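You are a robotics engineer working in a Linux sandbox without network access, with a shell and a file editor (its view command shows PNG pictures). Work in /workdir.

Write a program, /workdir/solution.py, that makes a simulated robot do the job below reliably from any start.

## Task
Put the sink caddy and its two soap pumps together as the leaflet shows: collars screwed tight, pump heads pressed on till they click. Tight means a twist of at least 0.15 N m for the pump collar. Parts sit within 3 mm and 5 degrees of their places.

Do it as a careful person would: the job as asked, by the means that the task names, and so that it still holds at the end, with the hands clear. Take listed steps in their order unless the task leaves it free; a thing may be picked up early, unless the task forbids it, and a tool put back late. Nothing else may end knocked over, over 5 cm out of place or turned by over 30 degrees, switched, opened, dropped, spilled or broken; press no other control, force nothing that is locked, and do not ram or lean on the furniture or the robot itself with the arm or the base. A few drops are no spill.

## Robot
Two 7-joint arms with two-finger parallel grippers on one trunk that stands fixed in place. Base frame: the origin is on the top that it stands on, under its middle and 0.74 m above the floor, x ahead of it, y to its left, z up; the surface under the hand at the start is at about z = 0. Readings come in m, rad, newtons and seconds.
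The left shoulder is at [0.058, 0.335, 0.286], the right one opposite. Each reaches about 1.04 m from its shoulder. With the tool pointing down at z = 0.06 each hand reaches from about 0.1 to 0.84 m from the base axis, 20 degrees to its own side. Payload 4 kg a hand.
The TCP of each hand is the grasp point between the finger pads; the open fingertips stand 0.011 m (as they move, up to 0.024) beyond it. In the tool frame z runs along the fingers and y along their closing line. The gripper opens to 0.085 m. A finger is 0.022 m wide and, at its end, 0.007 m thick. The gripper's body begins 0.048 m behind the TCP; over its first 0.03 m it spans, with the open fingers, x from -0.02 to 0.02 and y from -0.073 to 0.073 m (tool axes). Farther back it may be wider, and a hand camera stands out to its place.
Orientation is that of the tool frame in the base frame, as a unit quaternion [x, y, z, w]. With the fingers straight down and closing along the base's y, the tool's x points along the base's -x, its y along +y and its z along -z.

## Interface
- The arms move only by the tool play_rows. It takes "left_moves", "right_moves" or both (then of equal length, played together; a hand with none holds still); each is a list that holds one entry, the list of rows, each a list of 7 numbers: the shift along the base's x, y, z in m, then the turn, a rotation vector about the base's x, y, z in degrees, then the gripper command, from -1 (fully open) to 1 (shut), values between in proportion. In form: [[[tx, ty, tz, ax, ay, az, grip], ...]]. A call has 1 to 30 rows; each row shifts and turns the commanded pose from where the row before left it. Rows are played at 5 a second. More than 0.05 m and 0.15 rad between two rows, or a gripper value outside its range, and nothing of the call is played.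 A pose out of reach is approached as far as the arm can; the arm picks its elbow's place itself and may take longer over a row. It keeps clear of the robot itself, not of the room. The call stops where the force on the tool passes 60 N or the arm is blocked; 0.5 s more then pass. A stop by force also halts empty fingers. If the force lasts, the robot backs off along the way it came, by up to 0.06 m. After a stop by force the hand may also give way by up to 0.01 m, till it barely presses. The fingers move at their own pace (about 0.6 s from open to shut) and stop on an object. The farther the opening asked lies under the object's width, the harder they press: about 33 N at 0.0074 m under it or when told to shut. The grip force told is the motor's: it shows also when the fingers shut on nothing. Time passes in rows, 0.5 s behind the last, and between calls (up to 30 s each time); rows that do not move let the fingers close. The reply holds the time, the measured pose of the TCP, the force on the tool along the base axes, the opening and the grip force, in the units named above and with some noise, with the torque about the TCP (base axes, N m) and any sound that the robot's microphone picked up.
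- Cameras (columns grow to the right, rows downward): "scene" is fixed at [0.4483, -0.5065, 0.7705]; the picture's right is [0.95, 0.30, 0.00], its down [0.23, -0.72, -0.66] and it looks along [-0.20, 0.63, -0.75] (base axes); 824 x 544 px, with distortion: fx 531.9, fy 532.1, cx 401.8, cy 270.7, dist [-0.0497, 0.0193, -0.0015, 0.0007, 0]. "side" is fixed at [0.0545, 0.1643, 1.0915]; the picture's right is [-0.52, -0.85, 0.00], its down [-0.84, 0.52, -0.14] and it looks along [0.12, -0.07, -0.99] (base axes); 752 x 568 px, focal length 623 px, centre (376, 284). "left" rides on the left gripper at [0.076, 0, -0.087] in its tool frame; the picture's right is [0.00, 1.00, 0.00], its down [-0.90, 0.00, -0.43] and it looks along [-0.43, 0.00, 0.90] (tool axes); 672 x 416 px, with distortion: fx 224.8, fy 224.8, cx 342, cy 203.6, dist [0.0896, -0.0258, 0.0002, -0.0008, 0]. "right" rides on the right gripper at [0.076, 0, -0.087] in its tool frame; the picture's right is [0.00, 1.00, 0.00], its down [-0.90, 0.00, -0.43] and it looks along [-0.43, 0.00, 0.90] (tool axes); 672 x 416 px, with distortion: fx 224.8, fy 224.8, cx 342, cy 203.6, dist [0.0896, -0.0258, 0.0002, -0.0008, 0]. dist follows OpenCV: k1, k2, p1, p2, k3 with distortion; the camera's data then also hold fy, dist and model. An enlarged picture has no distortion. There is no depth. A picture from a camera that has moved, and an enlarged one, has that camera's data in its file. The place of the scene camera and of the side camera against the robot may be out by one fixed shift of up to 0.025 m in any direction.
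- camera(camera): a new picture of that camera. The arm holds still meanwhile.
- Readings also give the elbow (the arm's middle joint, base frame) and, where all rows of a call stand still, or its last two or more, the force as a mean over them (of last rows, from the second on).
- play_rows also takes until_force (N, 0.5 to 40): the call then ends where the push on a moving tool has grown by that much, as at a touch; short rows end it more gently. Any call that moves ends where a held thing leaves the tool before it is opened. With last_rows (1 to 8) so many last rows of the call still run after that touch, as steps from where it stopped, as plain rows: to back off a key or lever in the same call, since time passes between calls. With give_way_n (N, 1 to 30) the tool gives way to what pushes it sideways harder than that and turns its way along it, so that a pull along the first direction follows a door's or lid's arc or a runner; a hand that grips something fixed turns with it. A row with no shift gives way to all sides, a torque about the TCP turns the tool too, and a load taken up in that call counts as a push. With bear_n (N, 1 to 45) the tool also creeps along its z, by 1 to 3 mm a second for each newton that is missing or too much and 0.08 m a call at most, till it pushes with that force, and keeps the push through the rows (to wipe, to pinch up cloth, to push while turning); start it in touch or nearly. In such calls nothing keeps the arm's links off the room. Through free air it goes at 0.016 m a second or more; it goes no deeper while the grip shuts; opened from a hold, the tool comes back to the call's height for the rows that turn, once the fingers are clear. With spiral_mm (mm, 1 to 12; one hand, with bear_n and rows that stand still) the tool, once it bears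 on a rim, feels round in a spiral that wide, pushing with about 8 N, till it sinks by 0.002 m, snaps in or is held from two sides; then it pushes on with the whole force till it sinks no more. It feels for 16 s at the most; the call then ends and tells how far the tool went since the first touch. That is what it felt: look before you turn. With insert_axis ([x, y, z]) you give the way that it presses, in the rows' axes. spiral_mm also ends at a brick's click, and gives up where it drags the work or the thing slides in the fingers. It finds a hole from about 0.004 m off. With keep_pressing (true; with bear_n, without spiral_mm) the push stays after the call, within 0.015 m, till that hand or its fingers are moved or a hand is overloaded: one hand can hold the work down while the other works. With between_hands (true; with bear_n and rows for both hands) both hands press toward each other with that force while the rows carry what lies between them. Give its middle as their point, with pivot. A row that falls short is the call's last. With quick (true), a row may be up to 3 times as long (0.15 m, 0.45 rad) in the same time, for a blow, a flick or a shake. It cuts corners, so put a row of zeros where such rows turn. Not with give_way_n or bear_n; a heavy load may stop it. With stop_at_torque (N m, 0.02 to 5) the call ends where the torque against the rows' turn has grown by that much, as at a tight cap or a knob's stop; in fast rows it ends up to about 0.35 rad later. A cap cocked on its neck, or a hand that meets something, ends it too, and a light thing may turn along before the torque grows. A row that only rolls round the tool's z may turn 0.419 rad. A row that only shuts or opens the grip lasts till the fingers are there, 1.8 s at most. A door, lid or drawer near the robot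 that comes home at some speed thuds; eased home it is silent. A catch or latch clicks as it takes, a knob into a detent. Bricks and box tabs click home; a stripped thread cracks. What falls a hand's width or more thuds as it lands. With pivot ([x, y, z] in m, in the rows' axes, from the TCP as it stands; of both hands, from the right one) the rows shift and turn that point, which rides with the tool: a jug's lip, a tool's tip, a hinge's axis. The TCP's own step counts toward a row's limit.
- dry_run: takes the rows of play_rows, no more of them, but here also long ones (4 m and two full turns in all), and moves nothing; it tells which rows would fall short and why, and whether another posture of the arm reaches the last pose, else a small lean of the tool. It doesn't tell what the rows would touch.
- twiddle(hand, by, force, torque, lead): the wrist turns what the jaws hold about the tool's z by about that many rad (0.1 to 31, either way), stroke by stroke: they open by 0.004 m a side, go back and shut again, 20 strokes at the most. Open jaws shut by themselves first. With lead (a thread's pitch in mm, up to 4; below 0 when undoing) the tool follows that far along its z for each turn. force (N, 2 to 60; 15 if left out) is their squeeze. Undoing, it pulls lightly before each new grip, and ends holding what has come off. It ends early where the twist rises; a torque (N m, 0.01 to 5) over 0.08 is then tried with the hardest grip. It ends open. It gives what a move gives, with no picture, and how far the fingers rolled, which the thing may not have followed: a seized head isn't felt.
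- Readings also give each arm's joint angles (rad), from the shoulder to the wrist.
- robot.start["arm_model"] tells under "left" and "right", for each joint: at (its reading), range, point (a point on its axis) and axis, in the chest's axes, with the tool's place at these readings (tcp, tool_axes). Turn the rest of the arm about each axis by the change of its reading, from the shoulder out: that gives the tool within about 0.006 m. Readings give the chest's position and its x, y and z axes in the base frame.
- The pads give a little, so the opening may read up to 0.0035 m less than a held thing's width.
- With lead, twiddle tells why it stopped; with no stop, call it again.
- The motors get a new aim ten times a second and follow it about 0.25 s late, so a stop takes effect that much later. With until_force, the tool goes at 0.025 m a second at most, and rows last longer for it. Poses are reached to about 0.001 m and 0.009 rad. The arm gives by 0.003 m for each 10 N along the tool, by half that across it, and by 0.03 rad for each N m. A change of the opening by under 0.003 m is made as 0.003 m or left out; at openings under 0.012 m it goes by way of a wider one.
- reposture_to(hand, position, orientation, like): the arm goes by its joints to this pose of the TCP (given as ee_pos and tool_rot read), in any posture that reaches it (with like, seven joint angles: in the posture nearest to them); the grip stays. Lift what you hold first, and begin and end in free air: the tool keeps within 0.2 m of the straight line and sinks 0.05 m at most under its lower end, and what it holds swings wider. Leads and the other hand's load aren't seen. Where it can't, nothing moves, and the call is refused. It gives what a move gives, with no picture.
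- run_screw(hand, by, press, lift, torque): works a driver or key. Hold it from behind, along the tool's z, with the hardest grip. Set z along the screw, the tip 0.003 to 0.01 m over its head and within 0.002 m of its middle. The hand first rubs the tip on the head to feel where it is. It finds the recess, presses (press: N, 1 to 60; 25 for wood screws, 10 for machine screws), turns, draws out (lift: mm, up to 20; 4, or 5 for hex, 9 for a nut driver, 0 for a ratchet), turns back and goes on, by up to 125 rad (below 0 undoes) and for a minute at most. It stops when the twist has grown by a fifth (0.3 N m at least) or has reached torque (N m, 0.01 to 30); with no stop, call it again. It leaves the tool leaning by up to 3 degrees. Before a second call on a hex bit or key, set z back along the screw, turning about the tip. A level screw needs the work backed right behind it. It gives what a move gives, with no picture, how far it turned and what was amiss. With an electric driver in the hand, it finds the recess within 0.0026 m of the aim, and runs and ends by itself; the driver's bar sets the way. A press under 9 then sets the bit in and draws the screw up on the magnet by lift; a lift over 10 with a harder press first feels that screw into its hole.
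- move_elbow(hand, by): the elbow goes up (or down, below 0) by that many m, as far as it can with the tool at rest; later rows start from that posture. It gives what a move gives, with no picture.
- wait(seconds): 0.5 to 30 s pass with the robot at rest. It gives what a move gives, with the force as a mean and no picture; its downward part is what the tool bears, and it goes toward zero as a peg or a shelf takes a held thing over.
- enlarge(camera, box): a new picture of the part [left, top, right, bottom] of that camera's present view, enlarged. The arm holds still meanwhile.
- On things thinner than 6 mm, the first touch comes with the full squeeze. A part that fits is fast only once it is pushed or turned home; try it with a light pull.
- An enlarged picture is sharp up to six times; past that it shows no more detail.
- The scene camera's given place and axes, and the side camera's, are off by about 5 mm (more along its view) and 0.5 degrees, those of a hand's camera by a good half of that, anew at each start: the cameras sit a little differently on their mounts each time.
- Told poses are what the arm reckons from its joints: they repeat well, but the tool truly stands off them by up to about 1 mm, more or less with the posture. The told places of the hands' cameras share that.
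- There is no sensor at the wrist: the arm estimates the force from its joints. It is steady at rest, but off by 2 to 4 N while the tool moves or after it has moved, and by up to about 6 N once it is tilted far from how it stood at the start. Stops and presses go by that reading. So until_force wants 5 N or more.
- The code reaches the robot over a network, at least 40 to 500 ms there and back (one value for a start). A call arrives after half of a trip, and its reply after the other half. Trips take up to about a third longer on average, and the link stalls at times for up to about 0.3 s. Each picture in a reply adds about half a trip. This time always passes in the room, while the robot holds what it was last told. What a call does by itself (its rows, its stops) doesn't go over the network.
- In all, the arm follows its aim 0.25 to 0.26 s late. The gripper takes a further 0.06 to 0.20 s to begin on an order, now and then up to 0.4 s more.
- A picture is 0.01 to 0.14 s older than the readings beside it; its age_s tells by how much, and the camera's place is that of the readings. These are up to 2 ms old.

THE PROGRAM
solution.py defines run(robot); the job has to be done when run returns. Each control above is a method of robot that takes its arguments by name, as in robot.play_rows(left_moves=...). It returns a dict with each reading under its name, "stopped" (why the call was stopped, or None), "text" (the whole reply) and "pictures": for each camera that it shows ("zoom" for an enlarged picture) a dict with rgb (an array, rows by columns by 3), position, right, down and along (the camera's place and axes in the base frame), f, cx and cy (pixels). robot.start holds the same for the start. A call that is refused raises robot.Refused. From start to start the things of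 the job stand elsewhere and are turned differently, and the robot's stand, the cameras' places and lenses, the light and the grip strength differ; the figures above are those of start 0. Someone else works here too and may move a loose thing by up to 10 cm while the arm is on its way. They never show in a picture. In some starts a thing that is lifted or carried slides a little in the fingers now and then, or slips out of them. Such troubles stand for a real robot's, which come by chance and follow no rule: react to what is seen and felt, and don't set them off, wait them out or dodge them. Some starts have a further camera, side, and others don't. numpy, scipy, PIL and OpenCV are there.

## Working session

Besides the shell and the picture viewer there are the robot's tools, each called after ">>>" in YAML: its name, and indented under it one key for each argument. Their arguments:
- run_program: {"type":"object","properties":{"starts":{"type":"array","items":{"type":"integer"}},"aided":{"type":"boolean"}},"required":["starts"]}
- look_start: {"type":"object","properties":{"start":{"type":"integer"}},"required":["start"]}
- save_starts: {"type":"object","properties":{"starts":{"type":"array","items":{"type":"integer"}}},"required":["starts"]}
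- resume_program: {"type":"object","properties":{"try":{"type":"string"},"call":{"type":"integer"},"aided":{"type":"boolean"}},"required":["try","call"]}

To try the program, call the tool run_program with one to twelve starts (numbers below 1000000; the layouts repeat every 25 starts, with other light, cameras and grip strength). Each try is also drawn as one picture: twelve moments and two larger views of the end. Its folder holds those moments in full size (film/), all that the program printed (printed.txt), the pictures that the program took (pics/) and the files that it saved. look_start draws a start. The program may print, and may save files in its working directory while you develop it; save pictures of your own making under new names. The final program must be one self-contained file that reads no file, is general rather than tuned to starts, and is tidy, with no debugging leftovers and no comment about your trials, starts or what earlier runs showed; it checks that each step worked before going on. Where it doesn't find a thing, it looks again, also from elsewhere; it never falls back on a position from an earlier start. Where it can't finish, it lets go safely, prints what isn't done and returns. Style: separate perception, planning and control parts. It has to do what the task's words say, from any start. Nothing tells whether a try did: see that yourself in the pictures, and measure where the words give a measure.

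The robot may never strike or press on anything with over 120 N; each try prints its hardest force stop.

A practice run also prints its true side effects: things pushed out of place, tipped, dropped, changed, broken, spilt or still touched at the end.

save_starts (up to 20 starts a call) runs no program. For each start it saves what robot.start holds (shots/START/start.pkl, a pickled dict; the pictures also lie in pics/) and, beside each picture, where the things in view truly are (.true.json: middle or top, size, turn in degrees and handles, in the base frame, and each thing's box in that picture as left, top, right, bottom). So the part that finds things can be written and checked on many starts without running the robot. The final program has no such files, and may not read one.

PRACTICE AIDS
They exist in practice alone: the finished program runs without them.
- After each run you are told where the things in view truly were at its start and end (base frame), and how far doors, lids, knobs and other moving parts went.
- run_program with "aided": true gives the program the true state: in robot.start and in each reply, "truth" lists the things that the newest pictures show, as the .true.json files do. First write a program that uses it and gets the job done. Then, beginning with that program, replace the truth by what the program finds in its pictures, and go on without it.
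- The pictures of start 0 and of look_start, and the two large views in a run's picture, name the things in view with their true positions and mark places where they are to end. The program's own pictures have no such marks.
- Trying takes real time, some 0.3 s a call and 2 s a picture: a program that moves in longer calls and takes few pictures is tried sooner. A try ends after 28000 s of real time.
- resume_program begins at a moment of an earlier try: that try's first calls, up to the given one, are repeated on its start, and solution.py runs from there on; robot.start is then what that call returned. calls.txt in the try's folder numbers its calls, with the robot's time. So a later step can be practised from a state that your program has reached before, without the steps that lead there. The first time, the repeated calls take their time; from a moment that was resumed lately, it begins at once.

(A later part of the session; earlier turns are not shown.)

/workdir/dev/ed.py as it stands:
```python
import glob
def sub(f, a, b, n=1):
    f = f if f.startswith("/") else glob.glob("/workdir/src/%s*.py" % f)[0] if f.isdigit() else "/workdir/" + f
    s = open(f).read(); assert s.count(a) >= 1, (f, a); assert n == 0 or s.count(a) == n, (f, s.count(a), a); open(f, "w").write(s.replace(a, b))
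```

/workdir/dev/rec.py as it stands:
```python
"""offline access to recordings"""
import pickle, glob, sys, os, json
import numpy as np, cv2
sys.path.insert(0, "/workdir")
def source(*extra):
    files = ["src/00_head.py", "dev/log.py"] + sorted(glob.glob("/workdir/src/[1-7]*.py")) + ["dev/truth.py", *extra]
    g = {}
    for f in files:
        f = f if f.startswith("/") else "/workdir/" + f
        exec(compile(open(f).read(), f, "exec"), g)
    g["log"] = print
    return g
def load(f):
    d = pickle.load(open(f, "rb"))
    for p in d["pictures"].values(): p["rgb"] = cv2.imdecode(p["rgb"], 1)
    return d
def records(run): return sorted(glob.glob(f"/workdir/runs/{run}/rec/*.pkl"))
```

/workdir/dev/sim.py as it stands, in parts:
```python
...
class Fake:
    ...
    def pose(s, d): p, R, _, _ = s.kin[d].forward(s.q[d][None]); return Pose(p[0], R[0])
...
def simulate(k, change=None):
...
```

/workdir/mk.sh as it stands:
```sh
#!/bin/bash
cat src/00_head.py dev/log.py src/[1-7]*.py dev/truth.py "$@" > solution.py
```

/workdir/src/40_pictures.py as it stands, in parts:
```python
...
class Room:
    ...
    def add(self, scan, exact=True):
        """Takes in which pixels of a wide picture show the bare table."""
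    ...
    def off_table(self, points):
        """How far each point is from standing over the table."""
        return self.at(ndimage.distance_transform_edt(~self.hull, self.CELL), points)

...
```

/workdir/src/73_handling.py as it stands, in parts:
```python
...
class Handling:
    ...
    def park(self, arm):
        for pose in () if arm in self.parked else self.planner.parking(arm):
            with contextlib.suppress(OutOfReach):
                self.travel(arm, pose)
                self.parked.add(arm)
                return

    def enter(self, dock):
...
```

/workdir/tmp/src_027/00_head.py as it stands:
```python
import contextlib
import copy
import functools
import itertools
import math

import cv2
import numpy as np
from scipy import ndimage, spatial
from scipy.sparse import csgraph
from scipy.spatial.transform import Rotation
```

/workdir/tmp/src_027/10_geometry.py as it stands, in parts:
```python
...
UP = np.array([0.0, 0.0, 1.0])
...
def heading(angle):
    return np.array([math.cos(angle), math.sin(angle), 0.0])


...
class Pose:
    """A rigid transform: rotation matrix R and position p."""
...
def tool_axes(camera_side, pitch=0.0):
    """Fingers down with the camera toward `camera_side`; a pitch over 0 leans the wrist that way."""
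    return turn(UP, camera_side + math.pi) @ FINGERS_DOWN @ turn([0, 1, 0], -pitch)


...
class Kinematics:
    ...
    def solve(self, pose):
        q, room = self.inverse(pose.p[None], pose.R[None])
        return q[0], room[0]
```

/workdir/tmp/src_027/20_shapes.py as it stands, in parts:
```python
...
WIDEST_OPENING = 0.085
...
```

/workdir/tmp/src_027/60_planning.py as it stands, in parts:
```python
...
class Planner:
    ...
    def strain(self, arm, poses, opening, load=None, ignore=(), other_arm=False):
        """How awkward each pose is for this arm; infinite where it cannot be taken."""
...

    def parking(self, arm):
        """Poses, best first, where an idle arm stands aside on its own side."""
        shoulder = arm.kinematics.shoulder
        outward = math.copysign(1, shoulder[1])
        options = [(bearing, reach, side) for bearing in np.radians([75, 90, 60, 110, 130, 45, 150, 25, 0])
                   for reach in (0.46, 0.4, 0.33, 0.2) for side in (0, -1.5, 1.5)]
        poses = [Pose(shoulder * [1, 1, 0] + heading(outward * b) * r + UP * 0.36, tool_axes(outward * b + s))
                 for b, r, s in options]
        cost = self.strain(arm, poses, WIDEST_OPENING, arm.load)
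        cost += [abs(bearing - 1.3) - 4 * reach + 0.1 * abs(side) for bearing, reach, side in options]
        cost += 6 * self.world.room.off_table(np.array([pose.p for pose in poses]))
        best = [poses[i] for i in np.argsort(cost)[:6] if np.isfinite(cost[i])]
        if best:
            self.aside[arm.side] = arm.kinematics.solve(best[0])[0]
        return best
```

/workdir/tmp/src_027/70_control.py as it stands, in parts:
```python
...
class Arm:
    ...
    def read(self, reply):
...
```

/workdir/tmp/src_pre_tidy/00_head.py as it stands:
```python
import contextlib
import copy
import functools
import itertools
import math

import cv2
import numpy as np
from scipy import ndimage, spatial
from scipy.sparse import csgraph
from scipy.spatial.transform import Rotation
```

```bash
cd /workdir/dev; export OMP_NUM_THREADS=1; (timeout 560 python3 sim.py 0 1 2 3 4 5 > ../tmp/simA.txt 2>&1 &) ; timeout 560 python3 sim.py 6 7 8 9 10 11 > ../tmp/simB.txt 2>&1; sleep 5; cat ../tmp/simA.txt ../tmp/simB.txt | cut -c1-220
```

```text
0 done 14 t 724 cpu 46 {'rows': 0, 'repost': 17} parked 2
    ambe:r0(0.6) +ambe:r0(0.1) gree:l0(0.5) +gree:l0(0.2) barr:l0(0.2) +barr:l0(0.9) barr:l0(0.0) +barr:l0(0.5) spri:r0(0.5) +spri:r0(0.5) spri:r-15(0.6) +spri:r-15(0.8) plun:l0(0.7) +plun:l0(0.6) plun:l0(0.8) +plun:l0(0
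1 done 14 t 785 cpu 62 {'rows': 0, 'repost': 23} parked 2
    cadd:r-15(1.5) +cadd:r-15(0.8) ambe:r0(0.5) +ambe:r0(0.7) gree:r0(0.1) +gree:r0(0.1) barr:r0(0.3) +barr:r0(1.0) barr:r0(0.6) +barr:r0(0.4) spri:r0(0.1) +spri:r0(1.0) spri:r15(0.9) +spri:r15(0.8) plun:r-15(1.4) +plun:
2 done 14 t 672 cpu 30 {'rows': 0, 'repost': 15} parked 2
    cadd:r0(1.4) +cadd:r0(0.3) ambe:r-30(2.0) +ambe:r-30(0.9) gree:r-15(1.2) +gree:r-15(0.6) barr:r0(0.2) +barr:r0(0.4) barr:r0(0.0) +barr:r0(0.5) spri:r0(0.2) +spri:r0(0.5) spri:r0(0.7) +spri:r0(0.6) plun:r0(0.3) +plun:
Setback: the left arm has no free way there.
Setback: the left arm has no free way there.
Setback: the left arm has no free way there.
Setback: the left arm has no free way there.
3 done 14 t 745 cpu 63 {'rows': 0, 'repost': 25} parked 2
    ambe:r0(0.5) +ambe:r0(0.4) gree:r30(1.3) +gree:r30(1.0) barr:l-15(1.2) barr:l-30(1.2) barr:l-15(1.4) barr:l-15(2.0) barr:r-30(2.1) +barr:r-30(1.3) barr:r-30(1.9) +barr:r-30(1.4) spri:r0(0.1) +spri:r0(0.5) spri:l15(0.
6 done 14 t 680 cpu 26 {'rows': 0, 'repost': 19} parked 2
    ambe:r-15(1.8) +ambe:r-15(0.5) gree:r0(0.1) +gree:r0(0.9) barr:r0(0.2) +barr:r0(0.4) barr:r0(0.1) +barr:r0(1.2) spri:r0(0.7) +spri:r0(0.5) spri:l45(1.8) +spri:l45(1.5) plun:r0(0.8) +plun:r0(0.2) plun:r15(0.9) +plun:r
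7 done 14 t 689 cpu 34 {'rows': 0, 'repost': 15} parked 2
    cadd:r-45(2.6) +cadd:r-45(1.8) ambe:r-15(0.8) +ambe:r-15(0.7) gree:r0(0.1) +gree:r0(0.1) barr:r-15(0.6) +barr:r-15(0.8) barr:r-15(0.7) +barr:r-15(0.8) spri:r0(0.1) +spri:r0(1.0) spri:r-15(1.1) +spri:r-15(0.8) plun:r-
8 done 14 t 741 cpu 36 {'rows': 0, 'repost': 32} parked 2
    ambe:l0(0.5) +ambe:l0(0.1) gree:r0(0.4) +gree:r0(0.3) barr:r-15(0.8) +barr:r-15(1.2) barr:r-15(1.3) +barr:r-15(0.8) spri:l0(0.5) +spri:l0(0.5) spri:r-15(1.5) +spri:r-15(1.0) plun:r-30(2.6) +plun:r-30(1.0) plun:r-30(3
9 done 14 t 837 cpu 36 {'rows': 0, 'repost': 47} parked 2
    ambe:l0(1.0) +ambe:l0(0.1) gree:r15(1.0) +gree:r15(1.5) barr:l30(1.5) +barr:l30(1.0) barr:l30(0.9) +barr:l30(1.2) spri:l0(0.2) +spri:l0(0.5) spri:r0(0.6) +spri:r0(0.9) plun:r-30(3.3) +plun:r-30(1.2) plun:r-30(3.5) +p
10 done 14 t 658 cpu 36 {'rows': 0, 'repost': 12} parked 2
    cadd:r-15(1.4) +cadd:r-15(1.4) ambe:r0(0.1) +ambe:r0(0.7) gree:r0(0.5) +gree:r0(0.8) barr:r0(0.1) +barr:r0(1.0) barr:r0(0.0) +barr:r0(1.1) spri:r0(0.0) +spri:r0(1.0) spri:r-30(1.9) +spri:r-30(1.2) plun:r0(0.3) +plun:
11 done 14 t 736 cpu 48 {'rows': 0, 'repost': 18} parked 2
    cadd:r0(0.4) +cadd:r0(0.1) ambe:r0(0.1) +ambe:r0(0.2) gree:r0(0.1) +gree:r0(0.1) barr:r0(0.2) +barr:r0(0.4) barr:r0(0.1) +barr:r0(0.4) spri:l0(1.3) +spri:l0(0.5) spri:l-30(3.4) +spri:l-30(1.4) plun:l0(0.5) +plun:l0(0
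```

```bash
cd /workdir/dev; sleep 45; tail -n +12 ../tmp/simA.txt | cut -c1-400; sed -n 60,100p sim.py
```

```text
    ambe:r0(0.5) +ambe:r0(0.4) gree:r30(1.3) +gree:r30(1.0) barr:l-15(1.2) barr:l-30(1.2) barr:l-15(1.4) barr:l-15(2.0) barr:r-30(2.1) +barr:r-30(1.3) barr:r-30(1.9) +barr:r-30(1.4) spri:r0(0.1) +spri:r0(0.5) spri:l15(0.9) +spri:l15(1.3) plun:l15(0.8) +plun:l15(0.7) plun:l0(0.9) +plun:l0(1.7) coll:r0(0.4) +coll:r0(0.9) coll:r0(0.5) coll:r0(0.9) +coll:r0(0.8) coll:r0(0.4) head:r0(0.8) +head:r0(0.9)
4 done 14 t 728 cpu 58 {'rows': 0, 'repost': 15} parked 2
    ambe:r0(0.4) +ambe:r0(0.1) gree:l-15(0.9) +gree:l-15(1.1) barr:l0(0.1) +barr:l0(1.2) barr:l-15(0.5) +barr:l-15(1.3) spri:r0(0.5) +spri:r0(0.5) spri:l-15(1.4) +spri:l-15(1.3) plun:l0(0.5) +plun:l0(0.9) plun:l15(1.1) +plun:l15(1.4) coll:r0(0.4) +coll:r0(0.8) coll:r0(0.4) coll:r-30(1.4) +coll:r-30(1.7) coll:l0(2.0) head:r0(0.5) +head:r0(0.7) head:r15(1.4) +head:r15(1.5) cup:r-30(1.2) +cup:r-30(1.
Setback: the left arm has no free way there.
Setback: the left arm has no free way there.
Setback: the left arm has no free way there.
Setback: the left arm has no free way there.
Setback: the left arm has no free way there.
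Setback: the left arm has no free way there.
Setback: the left arm has no free way there.
Setback: the left arm has no free way there.
Setback: the left arm has no free way there.
Setback: the left arm has no free way there.
Setback: the left arm has no free way there.
Setback: the left arm has no free way there.
Setback: the left arm has no free way there.
Setback: the left arm has no free way there.
Setback: the left arm has no free way there.
Setback: the left arm has no free way there.
Setback: the left arm has no free way there.
5 done 14 t 873 cpu 73 {'rows': 0, 'repost': 40} parked 2
    ambe:r0(0.7) +ambe:r0(0.1) gree:r0(0.3) +gree:r0(0.2) barr:l15(0.9) barr:l15(0.7) barr:l15(1.0) barr:l15(1.1) barr:l15(1.5) barr:l-15(1.5) barr:r-15(1.8) +barr:r-15(0.8) barr:r-15(1.6) +barr:r-15(0.9) spri:l0(0.4) +spri:l0(1.0) +spri:l0(1.6) +spri:l0(2.3) +spri:l0(3.0) +spri:l0(3.6) +spri:l0(4.2) +spri:l0(4.8) +spri:l0(5.4) +spri:l0(6.0) +spri:l0(6.7) +spri:l0(7.4) +spri:l0(9.4) spri:r15(0.9) 
    notes = []
    enter = job.hands.enter
    def logged(dock):
        tilt = math.degrees(math.acos(min(1, -dock.tool.R[2, 2]))) * np.sign(dock.tool.R[2, 0])
        notes.append("%s%s:%s%.0f(%.1f)" % ("+" if dock.arm.held else "", dock.shape.name[:4], dock.arm.side[0], tilt, dock.cost))
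        if VERBOSE: print(notes[-1], dock.tool.p, "t %.0f cpu %.0f" % (robot.t, time.process_time()), flush=True)
        enter(dock)
    job.hands.enter = logged
    route = job.planner.route
    def why(arm, goal):
        r = route(arm, goal)
        if r is None and VERBOSE:
            P = job.planner; q = np.array([arm.joints, arm.kinematics.solve(goal)[0]]); g, h = P.gaps(arm, q, arm.opening, arm.load, other_arm=True); g0, _ = P.gaps(arm, q, arm.opening, arm.load)
            print("  NO ROUTE", arm.side, arm.pose.p, "->", goal.p, "gaps", g.min(1), g.argmin(1), "without other", g0.min(1), g0.argmin(1), "other", P.other(arm).pose.p, "q", q[0], q[1])
        return r
    job.planner.route = why
    c0 = time.process_time()
    try: job.carry_out()
    except Trouble as e: print("FAILED", e)
    job.stand_clear(); Site.cost = site_cost
    print(k, "done", sum(s.done for s in job.steps), "t %.0f cpu %.0f" % (robot.t, time.process_time() - c0), robot.n, "parked", len(job.hands.parked)); print("   ", " ".join(notes), flush=True)
    return job
if __name__ == "__main__":
    for k in map(int, sys.argv[1:]): simulate(k)
```

```bash
cd /workdir; ls shots | head -40; ls shots/7/pics; python3 - <<'EOF'
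import cv2, glob, numpy as np
ims=[cv2.imread(glob.glob(f"shots/{k}/pics/*scene.png")[0]) for k in (7,3,5,0,1,2)]
ims=[cv2.resize(i,(620,410)) for i in ims]
cv2.imwrite("tmp/m1.png", np.vstack([np.hstack(ims[:3]),np.hstack(ims[3:])]))
EOF
```

```text
0
1
10
11
2
3
4
5
6
7
8
9
000_left.json
000_left.png
000_left.true.json
000_right.json
000_right.png
000_right.true.json
000_scene.json
000_scene.png
000_scene.true.json
000_side.json
000_side.png
000_side.true.json
```

View /workdir/tmp/m1.png

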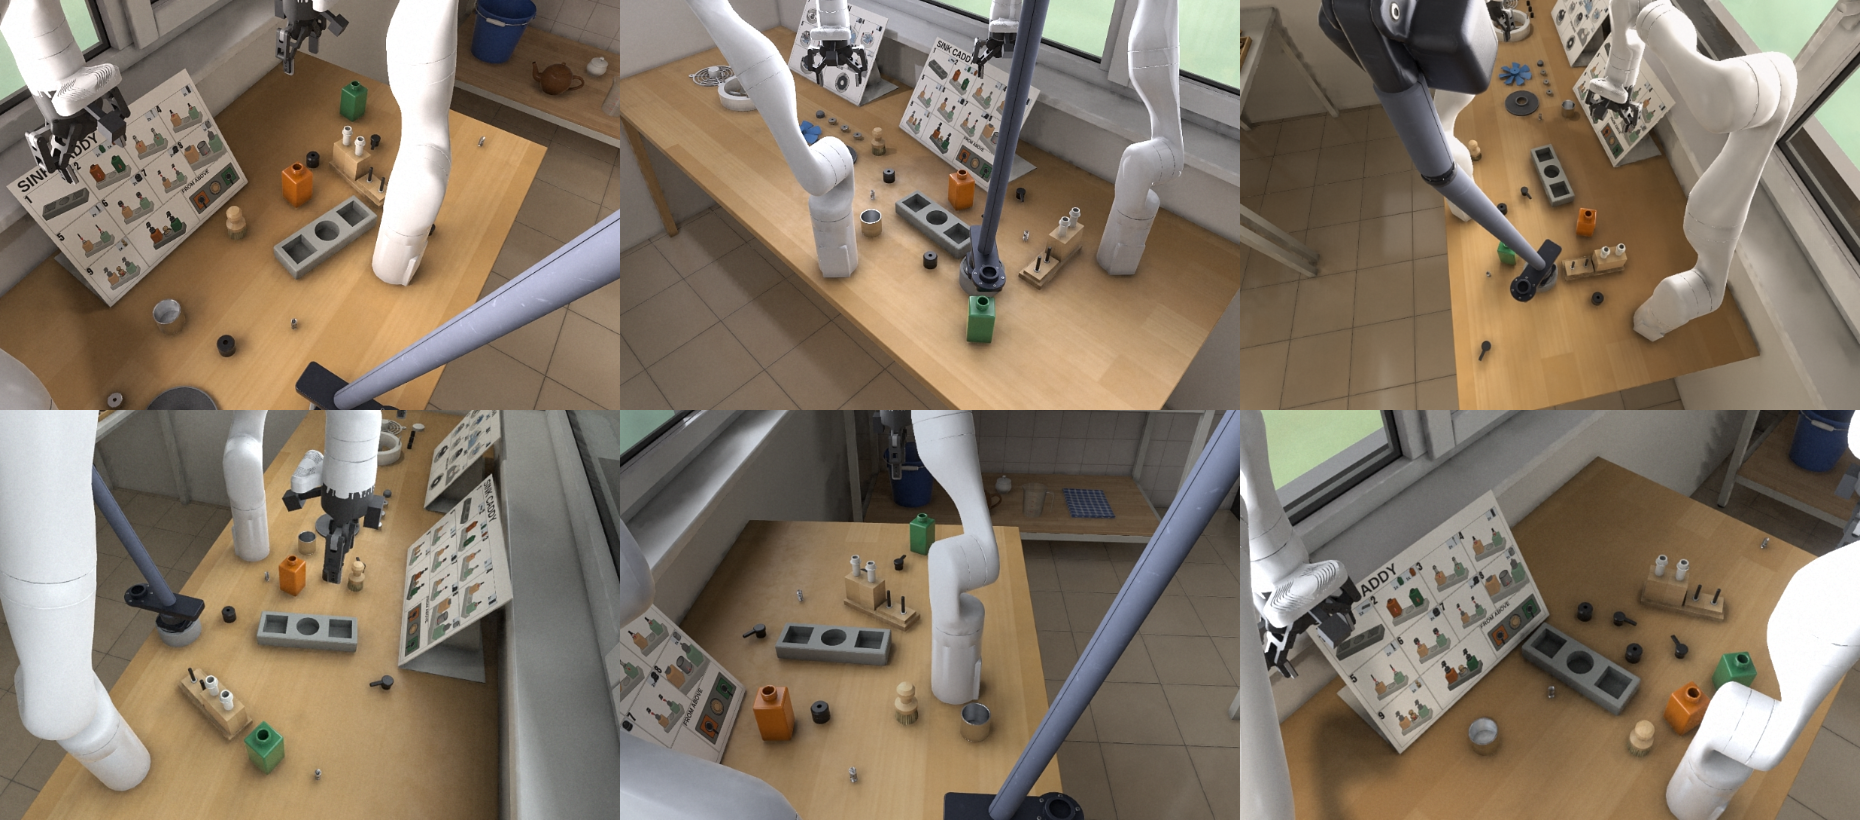

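```bash
cd /workdir; python3 - <<'EOF'
import sys; sys.path.insert(0, "dev")
from ed import sub
sub("40", "np.maximum(to_wall - 0.06, 0.14 - points[..., 2]))", "np.maximum(to_wall - 0.06, np.abs(points[..., 2] - 0.19) - 0.04))")
EOF
cd dev; export OMP_NUM_THREADS=1; (timeout 560 python3 sim.py 3 > ../tmp/simA.txt 2>&1 &) ; timeout 560 python3 sim.py 5 > ../tmp/simB.txt 2>&1; sleep 15; cat ../tmp/simA.txt ../tmp/simB.txt | cut -c1-620
```

```text
3 done 14 t 812 cpu 47 {'rows': 0, 'repost': 33} parked 2
    ambe:r0(0.5) +ambe:r0(0.4) gree:r30(1.3) +gree:r30(1.0) barr:l-15(1.1) +barr:l-15(1.0) barr:l-30(1.1) +barr:l-30(1.4) spri:r0(0.4) +spri:r0(0.5) spri:l-15(0.9) +spri:l-15(1.2) plun:l0(0.6) +plun:l0(1.0) plun:l15(1.7) +plun:l15(1.1) coll:r0(0.4) +coll:r0(0.9) coll:r0(0.5) coll:r0(0.9) +coll:r0(0.8) coll:r0(0.4) head:r0(0.8) +head:r0(0.9) head:l-15(1.3) +head:l-15(1.5) cup:r-15(1.1) +cup:r-15(0.6) cup:r0(0.2) +cup:r0(2.1) brus:l0(0.3) +brus:l0(2.5)
5 done 14 t 828 cpu 34 {'rows': 0, 'repost': 40} parked 2
    ambe:r0(0.7) +ambe:r0(0.1) gree:r0(0.3) +gree:r0(0.2) barr:l15(0.9) +barr:l15(1.0) barr:l15(0.6) +barr:l15(0.9) spri:l0(0.2) +spri:l0(1.0) spri:r15(0.9) +spri:r15(0.8) plun:l0(1.3) +plun:l0(0.7) plun:l0(1.2) +plun:l0(0.5) coll:l15(0.6) +coll:l15(1.4) coll:r0(0.4) coll:r-15(1.2) +coll:r-15(1.3) coll:r0(0.5) head:r0(0.3) +head:r0(0.7) head:r15(0.7) +head:r15(1.1) cup:l0(4.4) +cup:l0(2.5) brus:r30(1.2) +brus:r30(2.6)
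```

```bash
cd /workdir/dev; cat > sim_wall.py <<'EOF'
from sim import *
import sys
def closer(by):
    def change(job):
        room = job.world.room; room.wall = (room.wall[0], room.wall[1] - by)
    return change
by = float(sys.argv[1])
for k in map(int, sys.argv[2:]): simulate(k, closer(by))
EOF
export OMP_NUM_THREADS=1; (V=1 timeout 560 python3 sim_wall.py 0.06 3 > ../tmp/simA.txt 2>&1 &) ; V=1 timeout 560 python3 sim_wall.py 0.06 5 > ../tmp/simB.txt 2>&1; sleep 15; grep -E "NO ROUTE|done|FAILED" ../tmp/simA.txt ../tmp/simB.txt | cut -c1-420 | head -30
```

```text
../tmp/simA.txt:  NO ROUTE right [0.231 0.141 0.218] -> [-0.009 -0.518  0.36 ] gaps [0.033 0.033] [47 47] without other [0.033 0.033] [47 47] other [0.29  0.729 0.36 ] q [ 1.453  0.313  0.039  1.945  0.627  0.56  -1.185] [-1.928 -0.273  0.     1.912 -0.     1.503  0.008]
../tmp/simA.txt:  NO ROUTE right [0.231 0.141 0.218] -> [-0.009 -0.518  0.36 ] gaps [0.033 0.033] [47 47] without other [0.033 0.033] [47 47] other [0.29  0.729 0.36 ] q [ 1.453  0.313  0.039  1.945  0.627  0.56  -1.185] [-1.926 -0.274  0.     1.912  0.     1.503 -1.493]
../tmp/simA.txt:  NO ROUTE right [0.231 0.141 0.218] -> [-0.009 -0.518  0.36 ] gaps [0.033 0.028] [47 12] without other [0.033 0.028] [47 12] other [0.29  0.729 0.36 ] q [ 1.453  0.313  0.039  1.945  0.627  0.56  -1.185] [-1.927 -0.273  0.     1.911 -0.     1.503  1.507]
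../tmp/simA.txt:  NO ROUTE right [0.231 0.141 0.218] -> [-0.069 -0.483  0.36 ] gaps [0.033 0.033] [47 47] without other [0.033 0.033] [47 47] other [0.29  0.729 0.36 ] q [ 1.453  0.313  0.039  1.945  0.627  0.56  -1.185] [-2.277 -0.273  0.     1.912 -0.     1.503  0.008]
../tmp/simA.txt:  NO ROUTE right [0.231 0.141 0.218] -> [ 0.06 -0.53  0.36] gaps [0.033 0.009] [47 57] without other [0.033 0.009] [47 57] other [0.29  0.729 0.36 ] q [ 1.453  0.313  0.039  1.945  0.627  0.56  -1.185] [-1.577 -0.274  0.     1.912  0.     1.503 -1.493]
../tmp/simA.txt:  NO ROUTE right [0.231 0.141 0.218] -> [-0.069 -0.483  0.36 ] gaps [0.033 0.033] [47 47] without other [0.033 0.033] [47 47] other [0.29  0.729 0.36 ] q [ 1.453  0.313  0.039  1.945  0.627  0.56  -1.185] [-2.275 -0.274  0.     1.912  0.     1.503 -1.493]
../tmp/simA.txt:  NO ROUTE left [0.29  0.729 0.36 ] -> [ 0.068 -0.184  0.26 ] gaps [ 0.033 -0.07 ] [47 56] without other [0.033 0.006] [47 57] other [0.231 0.141 0.218] q [-1.241  0.375 -0.298  1.239  0.105  1.543 -0.088] [1.653 0.384 0.    1.566 0.201 0.999 2.347]
../tmp/simA.txt:  NO ROUTE right [0.231 0.141 0.218] -> [-0.197 -0.636  0.36 ] gaps [0.033 0.033] [47 47] without other [0.033 0.033] [47 47] other [0.29  0.729 0.36 ] q [ 1.453  0.313  0.039  1.945  0.627  0.56  -1.185] [-2.273  0.208  0.     1.451 -0.     1.482  0.004]
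../tmp/simA.txt:  NO ROUTE right [0.231 0.141 0.218] -> [-0.236 -0.682  0.36 ] gaps [0.033 0.033] [47 47] without other [0.033 0.033] [47 47] other [0.29  0.729 0.36 ] q [ 1.453  0.313  0.039  1.945  0.627  0.56  -1.185] [-2.272  0.354  0.     1.251 -0.     1.536  0.004]
../tmp/simA.txt:  NO ROUTE right [0.231 0.141 0.218] -> [-0.197 -0.636  0.36 ] gaps [0.033 0.033] [47 47] without other [0.033 0.033] [47 47] other [0.29  0.729 0.36 ] q [ 1.453  0.313  0.039  1.945  0.627  0.56  -1.185] [-2.272  0.209  0.     1.451 -0.     1.482  1.504]
../tmp/simA.txt:  NO ROUTE right [0.231 0.141 0.218] -> [-0.197 -0.636  0.36 ] gaps [0.033 0.033] [47 47] without other [0.033 0.033] [47 47] other [0.29  0.729 0.36 ] q [ 1.453  0.313  0.039  1.945  0.627  0.56  -1.185] [-2.272  0.208  0.     1.452  0.     1.482 -1.496]
../tmp/simA.txt:  NO ROUTE right [0.231 0.141 0.218] -> [-0.236 -0.682  0.36 ] gaps [0.033 0.033] [47 47] without other [0.033 0.033] [47 47] other [0.29  0.729 0.36 ] q [ 1.453  0.313  0.039  1.945  0.627  0.56  -1.185] [-2.272  0.354  0.     1.252  0.     1.536 -1.497]
../tmp/simA.txt:  NO ROUTE right [0.231 0.141 0.218] -> [-0.236 -0.682  0.36 ] gaps [0.033 0.033] [47 47] without other [0.033 0.033] [47 47] other [0.29  0.729 0.36 ] q [ 1.453  0.313  0.039  1.945  0.627  0.56  -1.185] [-2.272  0.355  0.     1.25  -0.     1.537  1.504]
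../tmp/simA.txt:  NO ROUTE left [0.29  0.729 0.36 ] -> [ 0.109 -0.214  0.261] gaps [ 0.033 -0.04 ] [47 55] without other [0.033 0.019] [47 37] other [0.231 0.141 0.218] q [-1.241  0.375 -0.298  1.239  0.105  1.543 -0.088] [ 1.198  0.493  0.     1.497 -0.58   1.087 -1.558]
../tmp/simA.txt:  NO ROUTE right [0.231 0.141 0.218] -> [-0.053 -0.64   0.36 ] gaps [0.033 0.012] [47 14] without other [0.033 0.012] [47 14] other [0.29  0.729 0.36 ] q [ 1.453  0.313  0.039  1.945  0.627  0.56  -1.185] [-1.924  0.042  0.     1.645  0.     1.454 -1.495]
../tmp/simA.txt:  NO ROUTE right [0.231 0.141 0.218] -> [-0.113 -0.43   0.36 ] gaps [0.033 0.033] [47 47] without other [0.033 0.033] [47 47] other [0.29  0.729 0.36 ] q [ 1.453  0.313  0.039  1.945  0.627  0.56  -1.185] [-2.626 -0.273  0.     1.912 -0.     1.503  0.008]
../tmp/simA.txt:  NO ROUTE right [0.231 0.141 0.218] -> [-0.152 -0.583  0.36 ] gaps [0.033 0.033] [47 47] without other [0.033 0.033] [47 47] other [0.29  0.729 0.36 ] q [ 1.453  0.313  0.039  1.945  0.627  0.56  -1.185] [-2.274  0.042  0.     1.645 -0.     1.454  0.005]
../tmp/simA.txt:  NO ROUTE right [0.231 0.141 0.218] -> [-0.287 -0.53   0.36 ] gaps [0.033 0.033] [47 47] without other [0.033 0.033] [47 47] other [0.29  0.729 0.36 ] q [ 1.453  0.313  0.039  1.945  0.627  0.56  -1.185] [-2.622  0.208  0.     1.451 -0.     1.482  0.004]
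../tmp/simA.txt:  NO ROUTE right [0.231 0.141 0.218] -> [-0.338 -0.56   0.36 ] gaps [0.033 0.033] [47 47] without other [0.033 0.033] [47 47] other [0.29  0.729 0.36 ] q [ 1.453  0.313  0.039  1.945  0.627  0.56  -1.185] [-2.621  0.354  0.     1.251 -0.     1.536  0.004]
../tmp/simA.txt:  NO ROUTE right [0.231 0.141 0.218] -> [-0.113 -0.43   0.36 ] gaps [0.033 0.033] [47 47] without other [0.033 0.033] [47 47] other [0.29  0.729 0.36 ] q [ 1.453  0.313  0.039  1.945  0.627  0.56  -1.185] [-2.625 -0.274  0.     1.912  0.     1.503 -1.493]
../tmp/simA.txt:  NO ROUTE left [0.29  0.729 0.36 ] -> [ 0.073 -0.183  0.26 ] gaps [ 0.033 -0.12 ] [47 56] without other [0.033 0.033] [47 47] other [0.231 0.141 0.218] q [-1.241  0.375 -0.298  1.239  0.105  1.543 -0.088] [ 1.463  0.368  0.     1.591 -0.161  0.961 -2.528]
../tmp/simA.txt:  NO ROUTE right [0.231 0.141 0.218] -> [-0.226 -0.495  0.36 ] gaps [0.033 0.033] [47 47] without other [0.033 0.033] [47 47] other [0.29  0.729 0.36 ] q [ 1.453  0.313  0.039  1.945  0.627  0.56  -1.185] [-2.623  0.042  0.     1.645 -0.     1.454  0.005]
../tmp/simA.txt:  NO ROUTE right [0.231 0.141 0.218] -> [-0.226 -0.495  0.36 ] gaps [0.033 0.033] [47 47] without other [0.033 0.033] [47 47] other [0.29  0.729 0.36 ] q [ 1.453  0.313  0.039  1.945  0.627  0.56  -1.185] [-2.622  0.043  0.     1.644 -0.     1.454  1.505]
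../tmp/simA.txt:  NO ROUTE right [0.231 0.141 0.218] -> [-0.226 -0.495  0.36 ] gaps [0.033 0.033] [47 47] without other [0.033 0.033] [47 47] other [0.29  0.729 0.36 ] q [ 1.453  0.313  0.039  1.945  0.627  0.56  -1.185] [-2.622  0.042  0.     1.645  0.     1.454 -1.495]
../tmp/simA.txt:  NO ROUTE right [0.231 0.141 0.218] -> [-0.152 -0.583  0.36 ] gaps [0.033 0.033] [47 47] without other [0.033 0.033] [47 47] other [0.29  0.729 0.36 ] q [ 1.453  0.313  0.039  1.945  0.627  0.56  -1.185] [-2.273  0.043  0.     1.644 -0.     1.454  1.505]
../tmp/simA.txt:  NO ROUTE right [0.231 0.141 0.218] -> [-0.152 -0.583  0.36 ] gaps [0.033 0.033] [47 47] without other [0.033 0.033] [47 47] other [0.29  0.729 0.36 ] q [ 1.453  0.313  0.039  1.945  0.627  0.56  -1.185] [-2.273  0.042  0.     1.645  0.     1.454 -1.495]
../tmp/simA.txt:  NO ROUTE right [0.231 0.141 0.218] -> [-0.287 -0.53   0.36 ] gaps [0.033 0.033] [47 47] without other [0.033 0.033] [47 47] other [0.29  0.729 0.36 ] q [ 1.453  0.313  0.039  1.945  0.627  0.56  -1.185] [-2.621  0.209  0.     1.451 -0.     1.482  1.504]
../tmp/simA.txt:  NO ROUTE left [0.29  0.729 0.36 ] -> [ 0.067 -0.185  0.26 ] gaps [ 0.033 -0.05 ] [47 55] without other [0.033 0.011] [47 25] other [0.231 0.141 0.218] q [-1.241  0.375 -0.298  1.239  0.105  1.543 -0.088] [1.705 0.467 0.    1.435 0.273 1.177 1.768]
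../tmp/simA.txt:  NO ROUTE right [0.121 0.045 0.222] -> [-0.338 -0.56   0.36 ] gaps [0.033 0.033] [47 47] without other [0.033 0.033] [47 47] other [0.29  0.728 0.36 ] q [ 1.226  0.277 -0.229  1.836  0.072  1.037  1.503] [-2.621  0.355  0.     1.25  -0.     1.537  1.504]
../tmp/simA.txt:  NO ROUTE right [0.121 0.045 0.222] -> [-0.338 -0.56   0.36 ] gaps [0.033 0.033] [47 47] without other [0.033 0.033] [47 47] other [0.29  0.728 0.36 ] q [ 1.226  0.277 -0.229  1.836  0.072  1.037  1.503] [-2.621  0.354  0.     1.252  0.     1.536 -1.497]
```

```bash
cd /workdir; cp -r src tmp/src_pre_park; python3 - <<'EOF'
import sys; sys.path.insert(0, "dev")
from ed import sub
s = open("src/60_planning.py").read()
old = s[s.index("    def parking(self, arm):"):]
new = '''    def parking(self, arm):
        """Poses, best first, where an idle arm stands aside: stretched out to its own side, or else drawn in.
        There is one for each bearing, since the wall may bar the way to some."""
        shoulder = arm.kinematics.shoulder
        outward, choices = math.copysign(1, shoulder[1]), []
        options = list(itertools.product((0.46, 0.4, 0.33, 0.25, 0.2), (0, -1.5, 1.5)))
        for bearing in np.radians([150, 130, 110, 90, 75, 60, 45, 25, 0, -25]):
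            poses = [Pose(shoulder * [1, 1, 0] + heading(outward * bearing) * reach + UP * 0.36,
                          tool_axes(outward * bearing + side)) for reach, side in options]
            cost = self.strain(arm, poses, WIDEST_OPENING, arm.load) + abs(bearing - 1.3)
            cost += [math.copysign(4 * reach, 0.5 - bearing) + 0.1 * abs(side) for reach, side in options]
            cost += 6 * self.world.room.off_table(np.array([pose.p for pose in poses]))
            choices.append((cost.min(), poses[cost.argmin()]))
        best = [pose for cost, pose in sorted(choices, key=lambda choice: choice[0]) if np.isfinite(cost)]
        if best:
            self.aside.setdefault(arm.side, arm.kinematics.solve(best[0])[0])
        return best
'''
sub("60", old, new)
sub("73", '''                self.parked.add(arm)
''', '''                self.parked.add(arm)
                self.planner.aside[arm.side] = arm.joints
''')
EOF
grep -n "aside\b" src/*.py | grep -v "put_aside"; cat src/65_views.py
cd dev; export OMP_NUM_THREADS=1; (V=1 timeout 560 python3 sim_wall.py 0.06 3 > ../tmp/simA.txt 2>&1 &) ; V=1 timeout 560 python3 sim_wall.py 0.06 5 > ../tmp/simB.txt 2>&1; sleep 15; grep -E -A1 "done|FAILED" ../tmp/simA.txt ../tmp/simB.txt | cut -c1-620 | head -30; grep -c "NO ROUTE right" ../tmp/sim[AB].txt; grep -c "NO ROUTE left" ../tmp/sim[AB].txt
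```

```text
src/60_planning.py:140:        self.aside = {}
src/60_planning.py:145:        planner.aside = self.aside
src/60_planning.py:171:        The other arm counts where it is now if `other_arm` is set, and else where it stands aside."""
src/60_planning.py:174:        joints = other.joints if other_arm else self.aside.get(other.side)
src/60_planning.py:336:        for aside in (0.0, 0.007, -0.007, 0.018, -0.018):
src/60_planning.py:337:            line = np.arange(-0.1, 0, 0.002)[:, None] * [1, 0, 0] + [0, aside, 0]
src/60_planning.py:473:        """Poses, best first, where an idle arm stands aside: stretched out to its own side, or else drawn in.
src/60_planning.py:487:            self.aside.setdefault(arm.side, arm.kinematics.solve(best[0])[0])
src/73_handling.py:40:                self.planner.aside[arm.side] = arm.joints
src/73_handling.py:163:        aside = dock.hover.shifted(-0.035 * heading(bearing_of(dock.tool.R @ [0.076, 0, -0.1])))
src/73_handling.py:165:        if guide.shape is not CADDY and np.isfinite(self.planner.strain(arm, [aside], arm.opening, arm.load)[0]):
src/73_handling.py:166:            arm.move(aside)


# ======================================================================================
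# Planning: where to look
# ======================================================================================

class Survey:
    """Chooses where to look next, so that the table within reach gets seen from several sides."""

    HEIGHT = 0.34

    def __init__(self, world, planner, eyes):
        self.world, self.planner = world, planner
        ground = world.room.ground[::3, ::3].reshape(-1, 3)
        reach = np.min([np.linalg.norm((ground - s)[:, :2], axis=1) for s in world.shoulders], 0)
        self.spots = ground[(reach < 0.8) & (world.robot_distance(ground + UP * 0.02) > 0.01)]
        self.looks, self.used = np.zeros(len(self.spots)), set()
        self.options = []
        for arm in planner.arms:
            lens, camera = eyes.lenses[arm], eyes.mounts[arm]
            for bearing in np.radians(np.arange(-140, 141, 20)):
                for reach, side in itertools.product((0.19, 0.38, 0.47, 0.56), (-1.8, -0.9, 0, 0.9, 1.8)):
                    p = arm.kinematics.shoulder * [1, 1, 0] + heading(bearing) * reach + UP * self.HEIGHT
                    pose = Pose(p, tool_axes(bearing + side))
                    self.options.append((arm, pose, self.shown(lens, eyes.where(arm, self.spots, pose), pose @ camera)))

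    def shown(self, lens, pixels, camera):
        """Which spots a picture shows above the fingers, steeply enough and past the robot's own body."""
        toward = camera.p - self.spots
        shown = lens.inside(pixels, 12) & (pixels[:, 1] < lens.size[1] * 0.56) & (unit(toward)[:, 2] > 0.66)
        rays = self.spots[shown, None] + toward[shown, None] * np.linspace(0.08, 0.8, 8)[:, None]
        shown[shown] = self.world.robot_distance(rays).min(1) > 0.01
        return shown

    def begin_anew(self):
        self.looks[:] = 0
        self.used.clear()

    def note(self, picture):
        pixels = picture.project(self.spots)
        self.looks += self.shown(picture, pixels, picture.camera) & ~picture.lookup(picture.hidden, pixels)

    def distance_from(self, parts):
        return spatial.distance.cdist(self.spots[:, :2], [part.middle[:2] for part in parts]).min(1)

    def best_views(self, interest, wanted, least=5.0):
        """Views, best first, that add at least so much, for an interest in each spot and a number of looks wanted."""
        room = self.world.room
        near_table = room.at(grown(room.table, 3), self.spots)
        unknown = room.at(room.votes.sum(0) == 0, self.spots) & (self.spots @ room.wall[0] < room.wall[1])
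        worth = interest * (near_table * (self.looks < wanted) * 0.4 ** self.looks + 0.1 * unknown * ~near_table)
        off_table = room.off_table(np.array([pose.p for _, pose, _ in self.options]))
        rated = []
        for index, (arm, pose, shown) in enumerate(self.options):
            gain, overhang = worth[shown].sum(), 0.02 if pose.p @ room.wall[0] > 0.1 else 0.15
            if index not in self.used and gain > least and off_table[index] < overhang:
                effort = 0.3 * np.linalg.norm(pose.p - arm.pose.p) + 0.02 * np.abs(pose.R - arm.pose.R).sum()
                rated.append((gain * (1 - effort), index))
        for _, index in sorted(rated, reverse=True):
            arm, pose, _ = self.options[index]
            if self.planner.strain(arm, [pose], WIDEST_OPENING, arm.load, other_arm=True)[0] < 0.5:
                self.used.add(index)
                yield arm, pose
../tmp/simA.txt:3 done 14 t 768 cpu 50 {'rows': 0, 'repost': 23} parked 2
../tmp/simA.txt-    ambe:r0(0.5) +ambe:r0(0.4) gree:r30(1.3) +gree:r30(1.0) barr:l-15(0.9) +barr:l-15(1.1) barr:l-30(1.2) +barr:l-30(1.4) spri:r0(0.4) +spri:r0(0.5) spri:l15(0.8) +spri:l15(1.3) plun:l15(0.8) +plun:l15(0.7) plun:l0(0.9) +plun:l0(1.7) coll:r0(0.4) +coll:r0(0.9) coll:r0(0.5) coll:r0(0.9) +coll:r0(0.8) coll:r0(0.4) head:r0(0.8) +head:r0(0.9) head:l-30(2.2) +head:l-30(1.7) cup:r-15(1.0) +cup:r-15(0.6) cup:r0(0.2) +cup:r0(2.1) brus:l0(0.3) +brus:l0(2.5)
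--
../tmp/simB.txt:5 done 14 t 741 cpu 36 {'rows': 0, 'repost': 25} parked 2
../tmp/simB.txt-    ambe:r0(0.7) +ambe:r0(0.1) gree:r0(0.3) +gree:r0(0.2) barr:l15(0.9) +barr:l15(1.0) barr:l-15(1.2) +barr:l-15(1.0) spri:l0(0.3) +spri:l0(1.0) spri:r15(1.0) +spri:r15(0.8) plun:l0(1.3) +plun:l0(0.7) plun:l-15(0.8) +plun:l-15(0.6) coll:l0(0.4) +coll:l0(1.3) coll:r0(0.4) coll:r-15(1.2) +coll:r-15(1.3) coll:r0(0.5) head:r0(0.3) +head:r0(0.7) head:r15(0.7) +head:r15(1.1) cup:l0(4.4) +cup:l0(2.5) brus:r30(1.2) +brus:r30(2.6)
../tmp/simA.txt:13
../tmp/simB.txt:11
../tmp/simA.txt:0
../tmp/simB.txt:0
```

```bash
cd /workdir/dev; export OMP_NUM_THREADS=1; (timeout 570 python3 sim_wall.py 0.11 3 5 > ../tmp/simA.txt 2>&1;  timeout 300 python3 sim.py 0 1 2 3 >> ../tmp/simA.txt 2>&1 ) & timeout 570 python3 sim.py 4 5 6 7 8 9 10 11 > ../tmp/simB.txt 2>&1; wait; cat ../tmp/simA.txt ../tmp/simB.txt | grep -v "^    " | cut -c1-200
```

```text
3 done 14 t 772 cpu 48 {'rows': 0, 'repost': 24} parked 2
5 done 14 t 742 cpu 35 {'rows': 0, 'repost': 19} parked 2
0 done 14 t 747 cpu 46 {'rows': 0, 'repost': 26} parked 2
1 done 14 t 776 cpu 61 {'rows': 0, 'repost': 22} parked 2
2 done 14 t 671 cpu 29 {'rows': 0, 'repost': 14} parked 2
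3 done 14 t 812 cpu 48 {'rows': 0, 'repost': 33} parked 2
4 done 14 t 786 cpu 58 {'rows': 0, 'repost': 31} parked 2
5 done 14 t 828 cpu 36 {'rows': 0, 'repost': 40} parked 2
6 done 14 t 672 cpu 27 {'rows': 0, 'repost': 21} parked 2
7 done 14 t 687 cpu 34 {'rows': 0, 'repost': 15} parked 2
8 done 14 t 738 cpu 37 {'rows': 0, 'repost': 33} parked 2
9 done 14 t 831 cpu 38 {'rows': 0, 'repost': 45} parked 2
10 done 14 t 658 cpu 35 {'rows': 0, 'repost': 12} parked 2
11 done 14 t 734 cpu 48 {'rows': 0, 'repost': 17} parked 2
```

```bash
cd /workdir; ./mk.sh dev/trace.py; python3 -c "import ast;ast.parse(open('solution.py').read())"; python3 dev/unused.py; awk 'length>120' src/*.py | head; rm -rf tmp/src_028; cp -r src tmp/src_028; df -h /workdir | tail -1
```

```text
unused def run
unused arg __init__ shape
unused arg __init__ others
UNDEFINED top step
UNDEFINED top x
UNDEFINED top self
2956 lines
/dev/vda        252G   13G   69G  16% /
```

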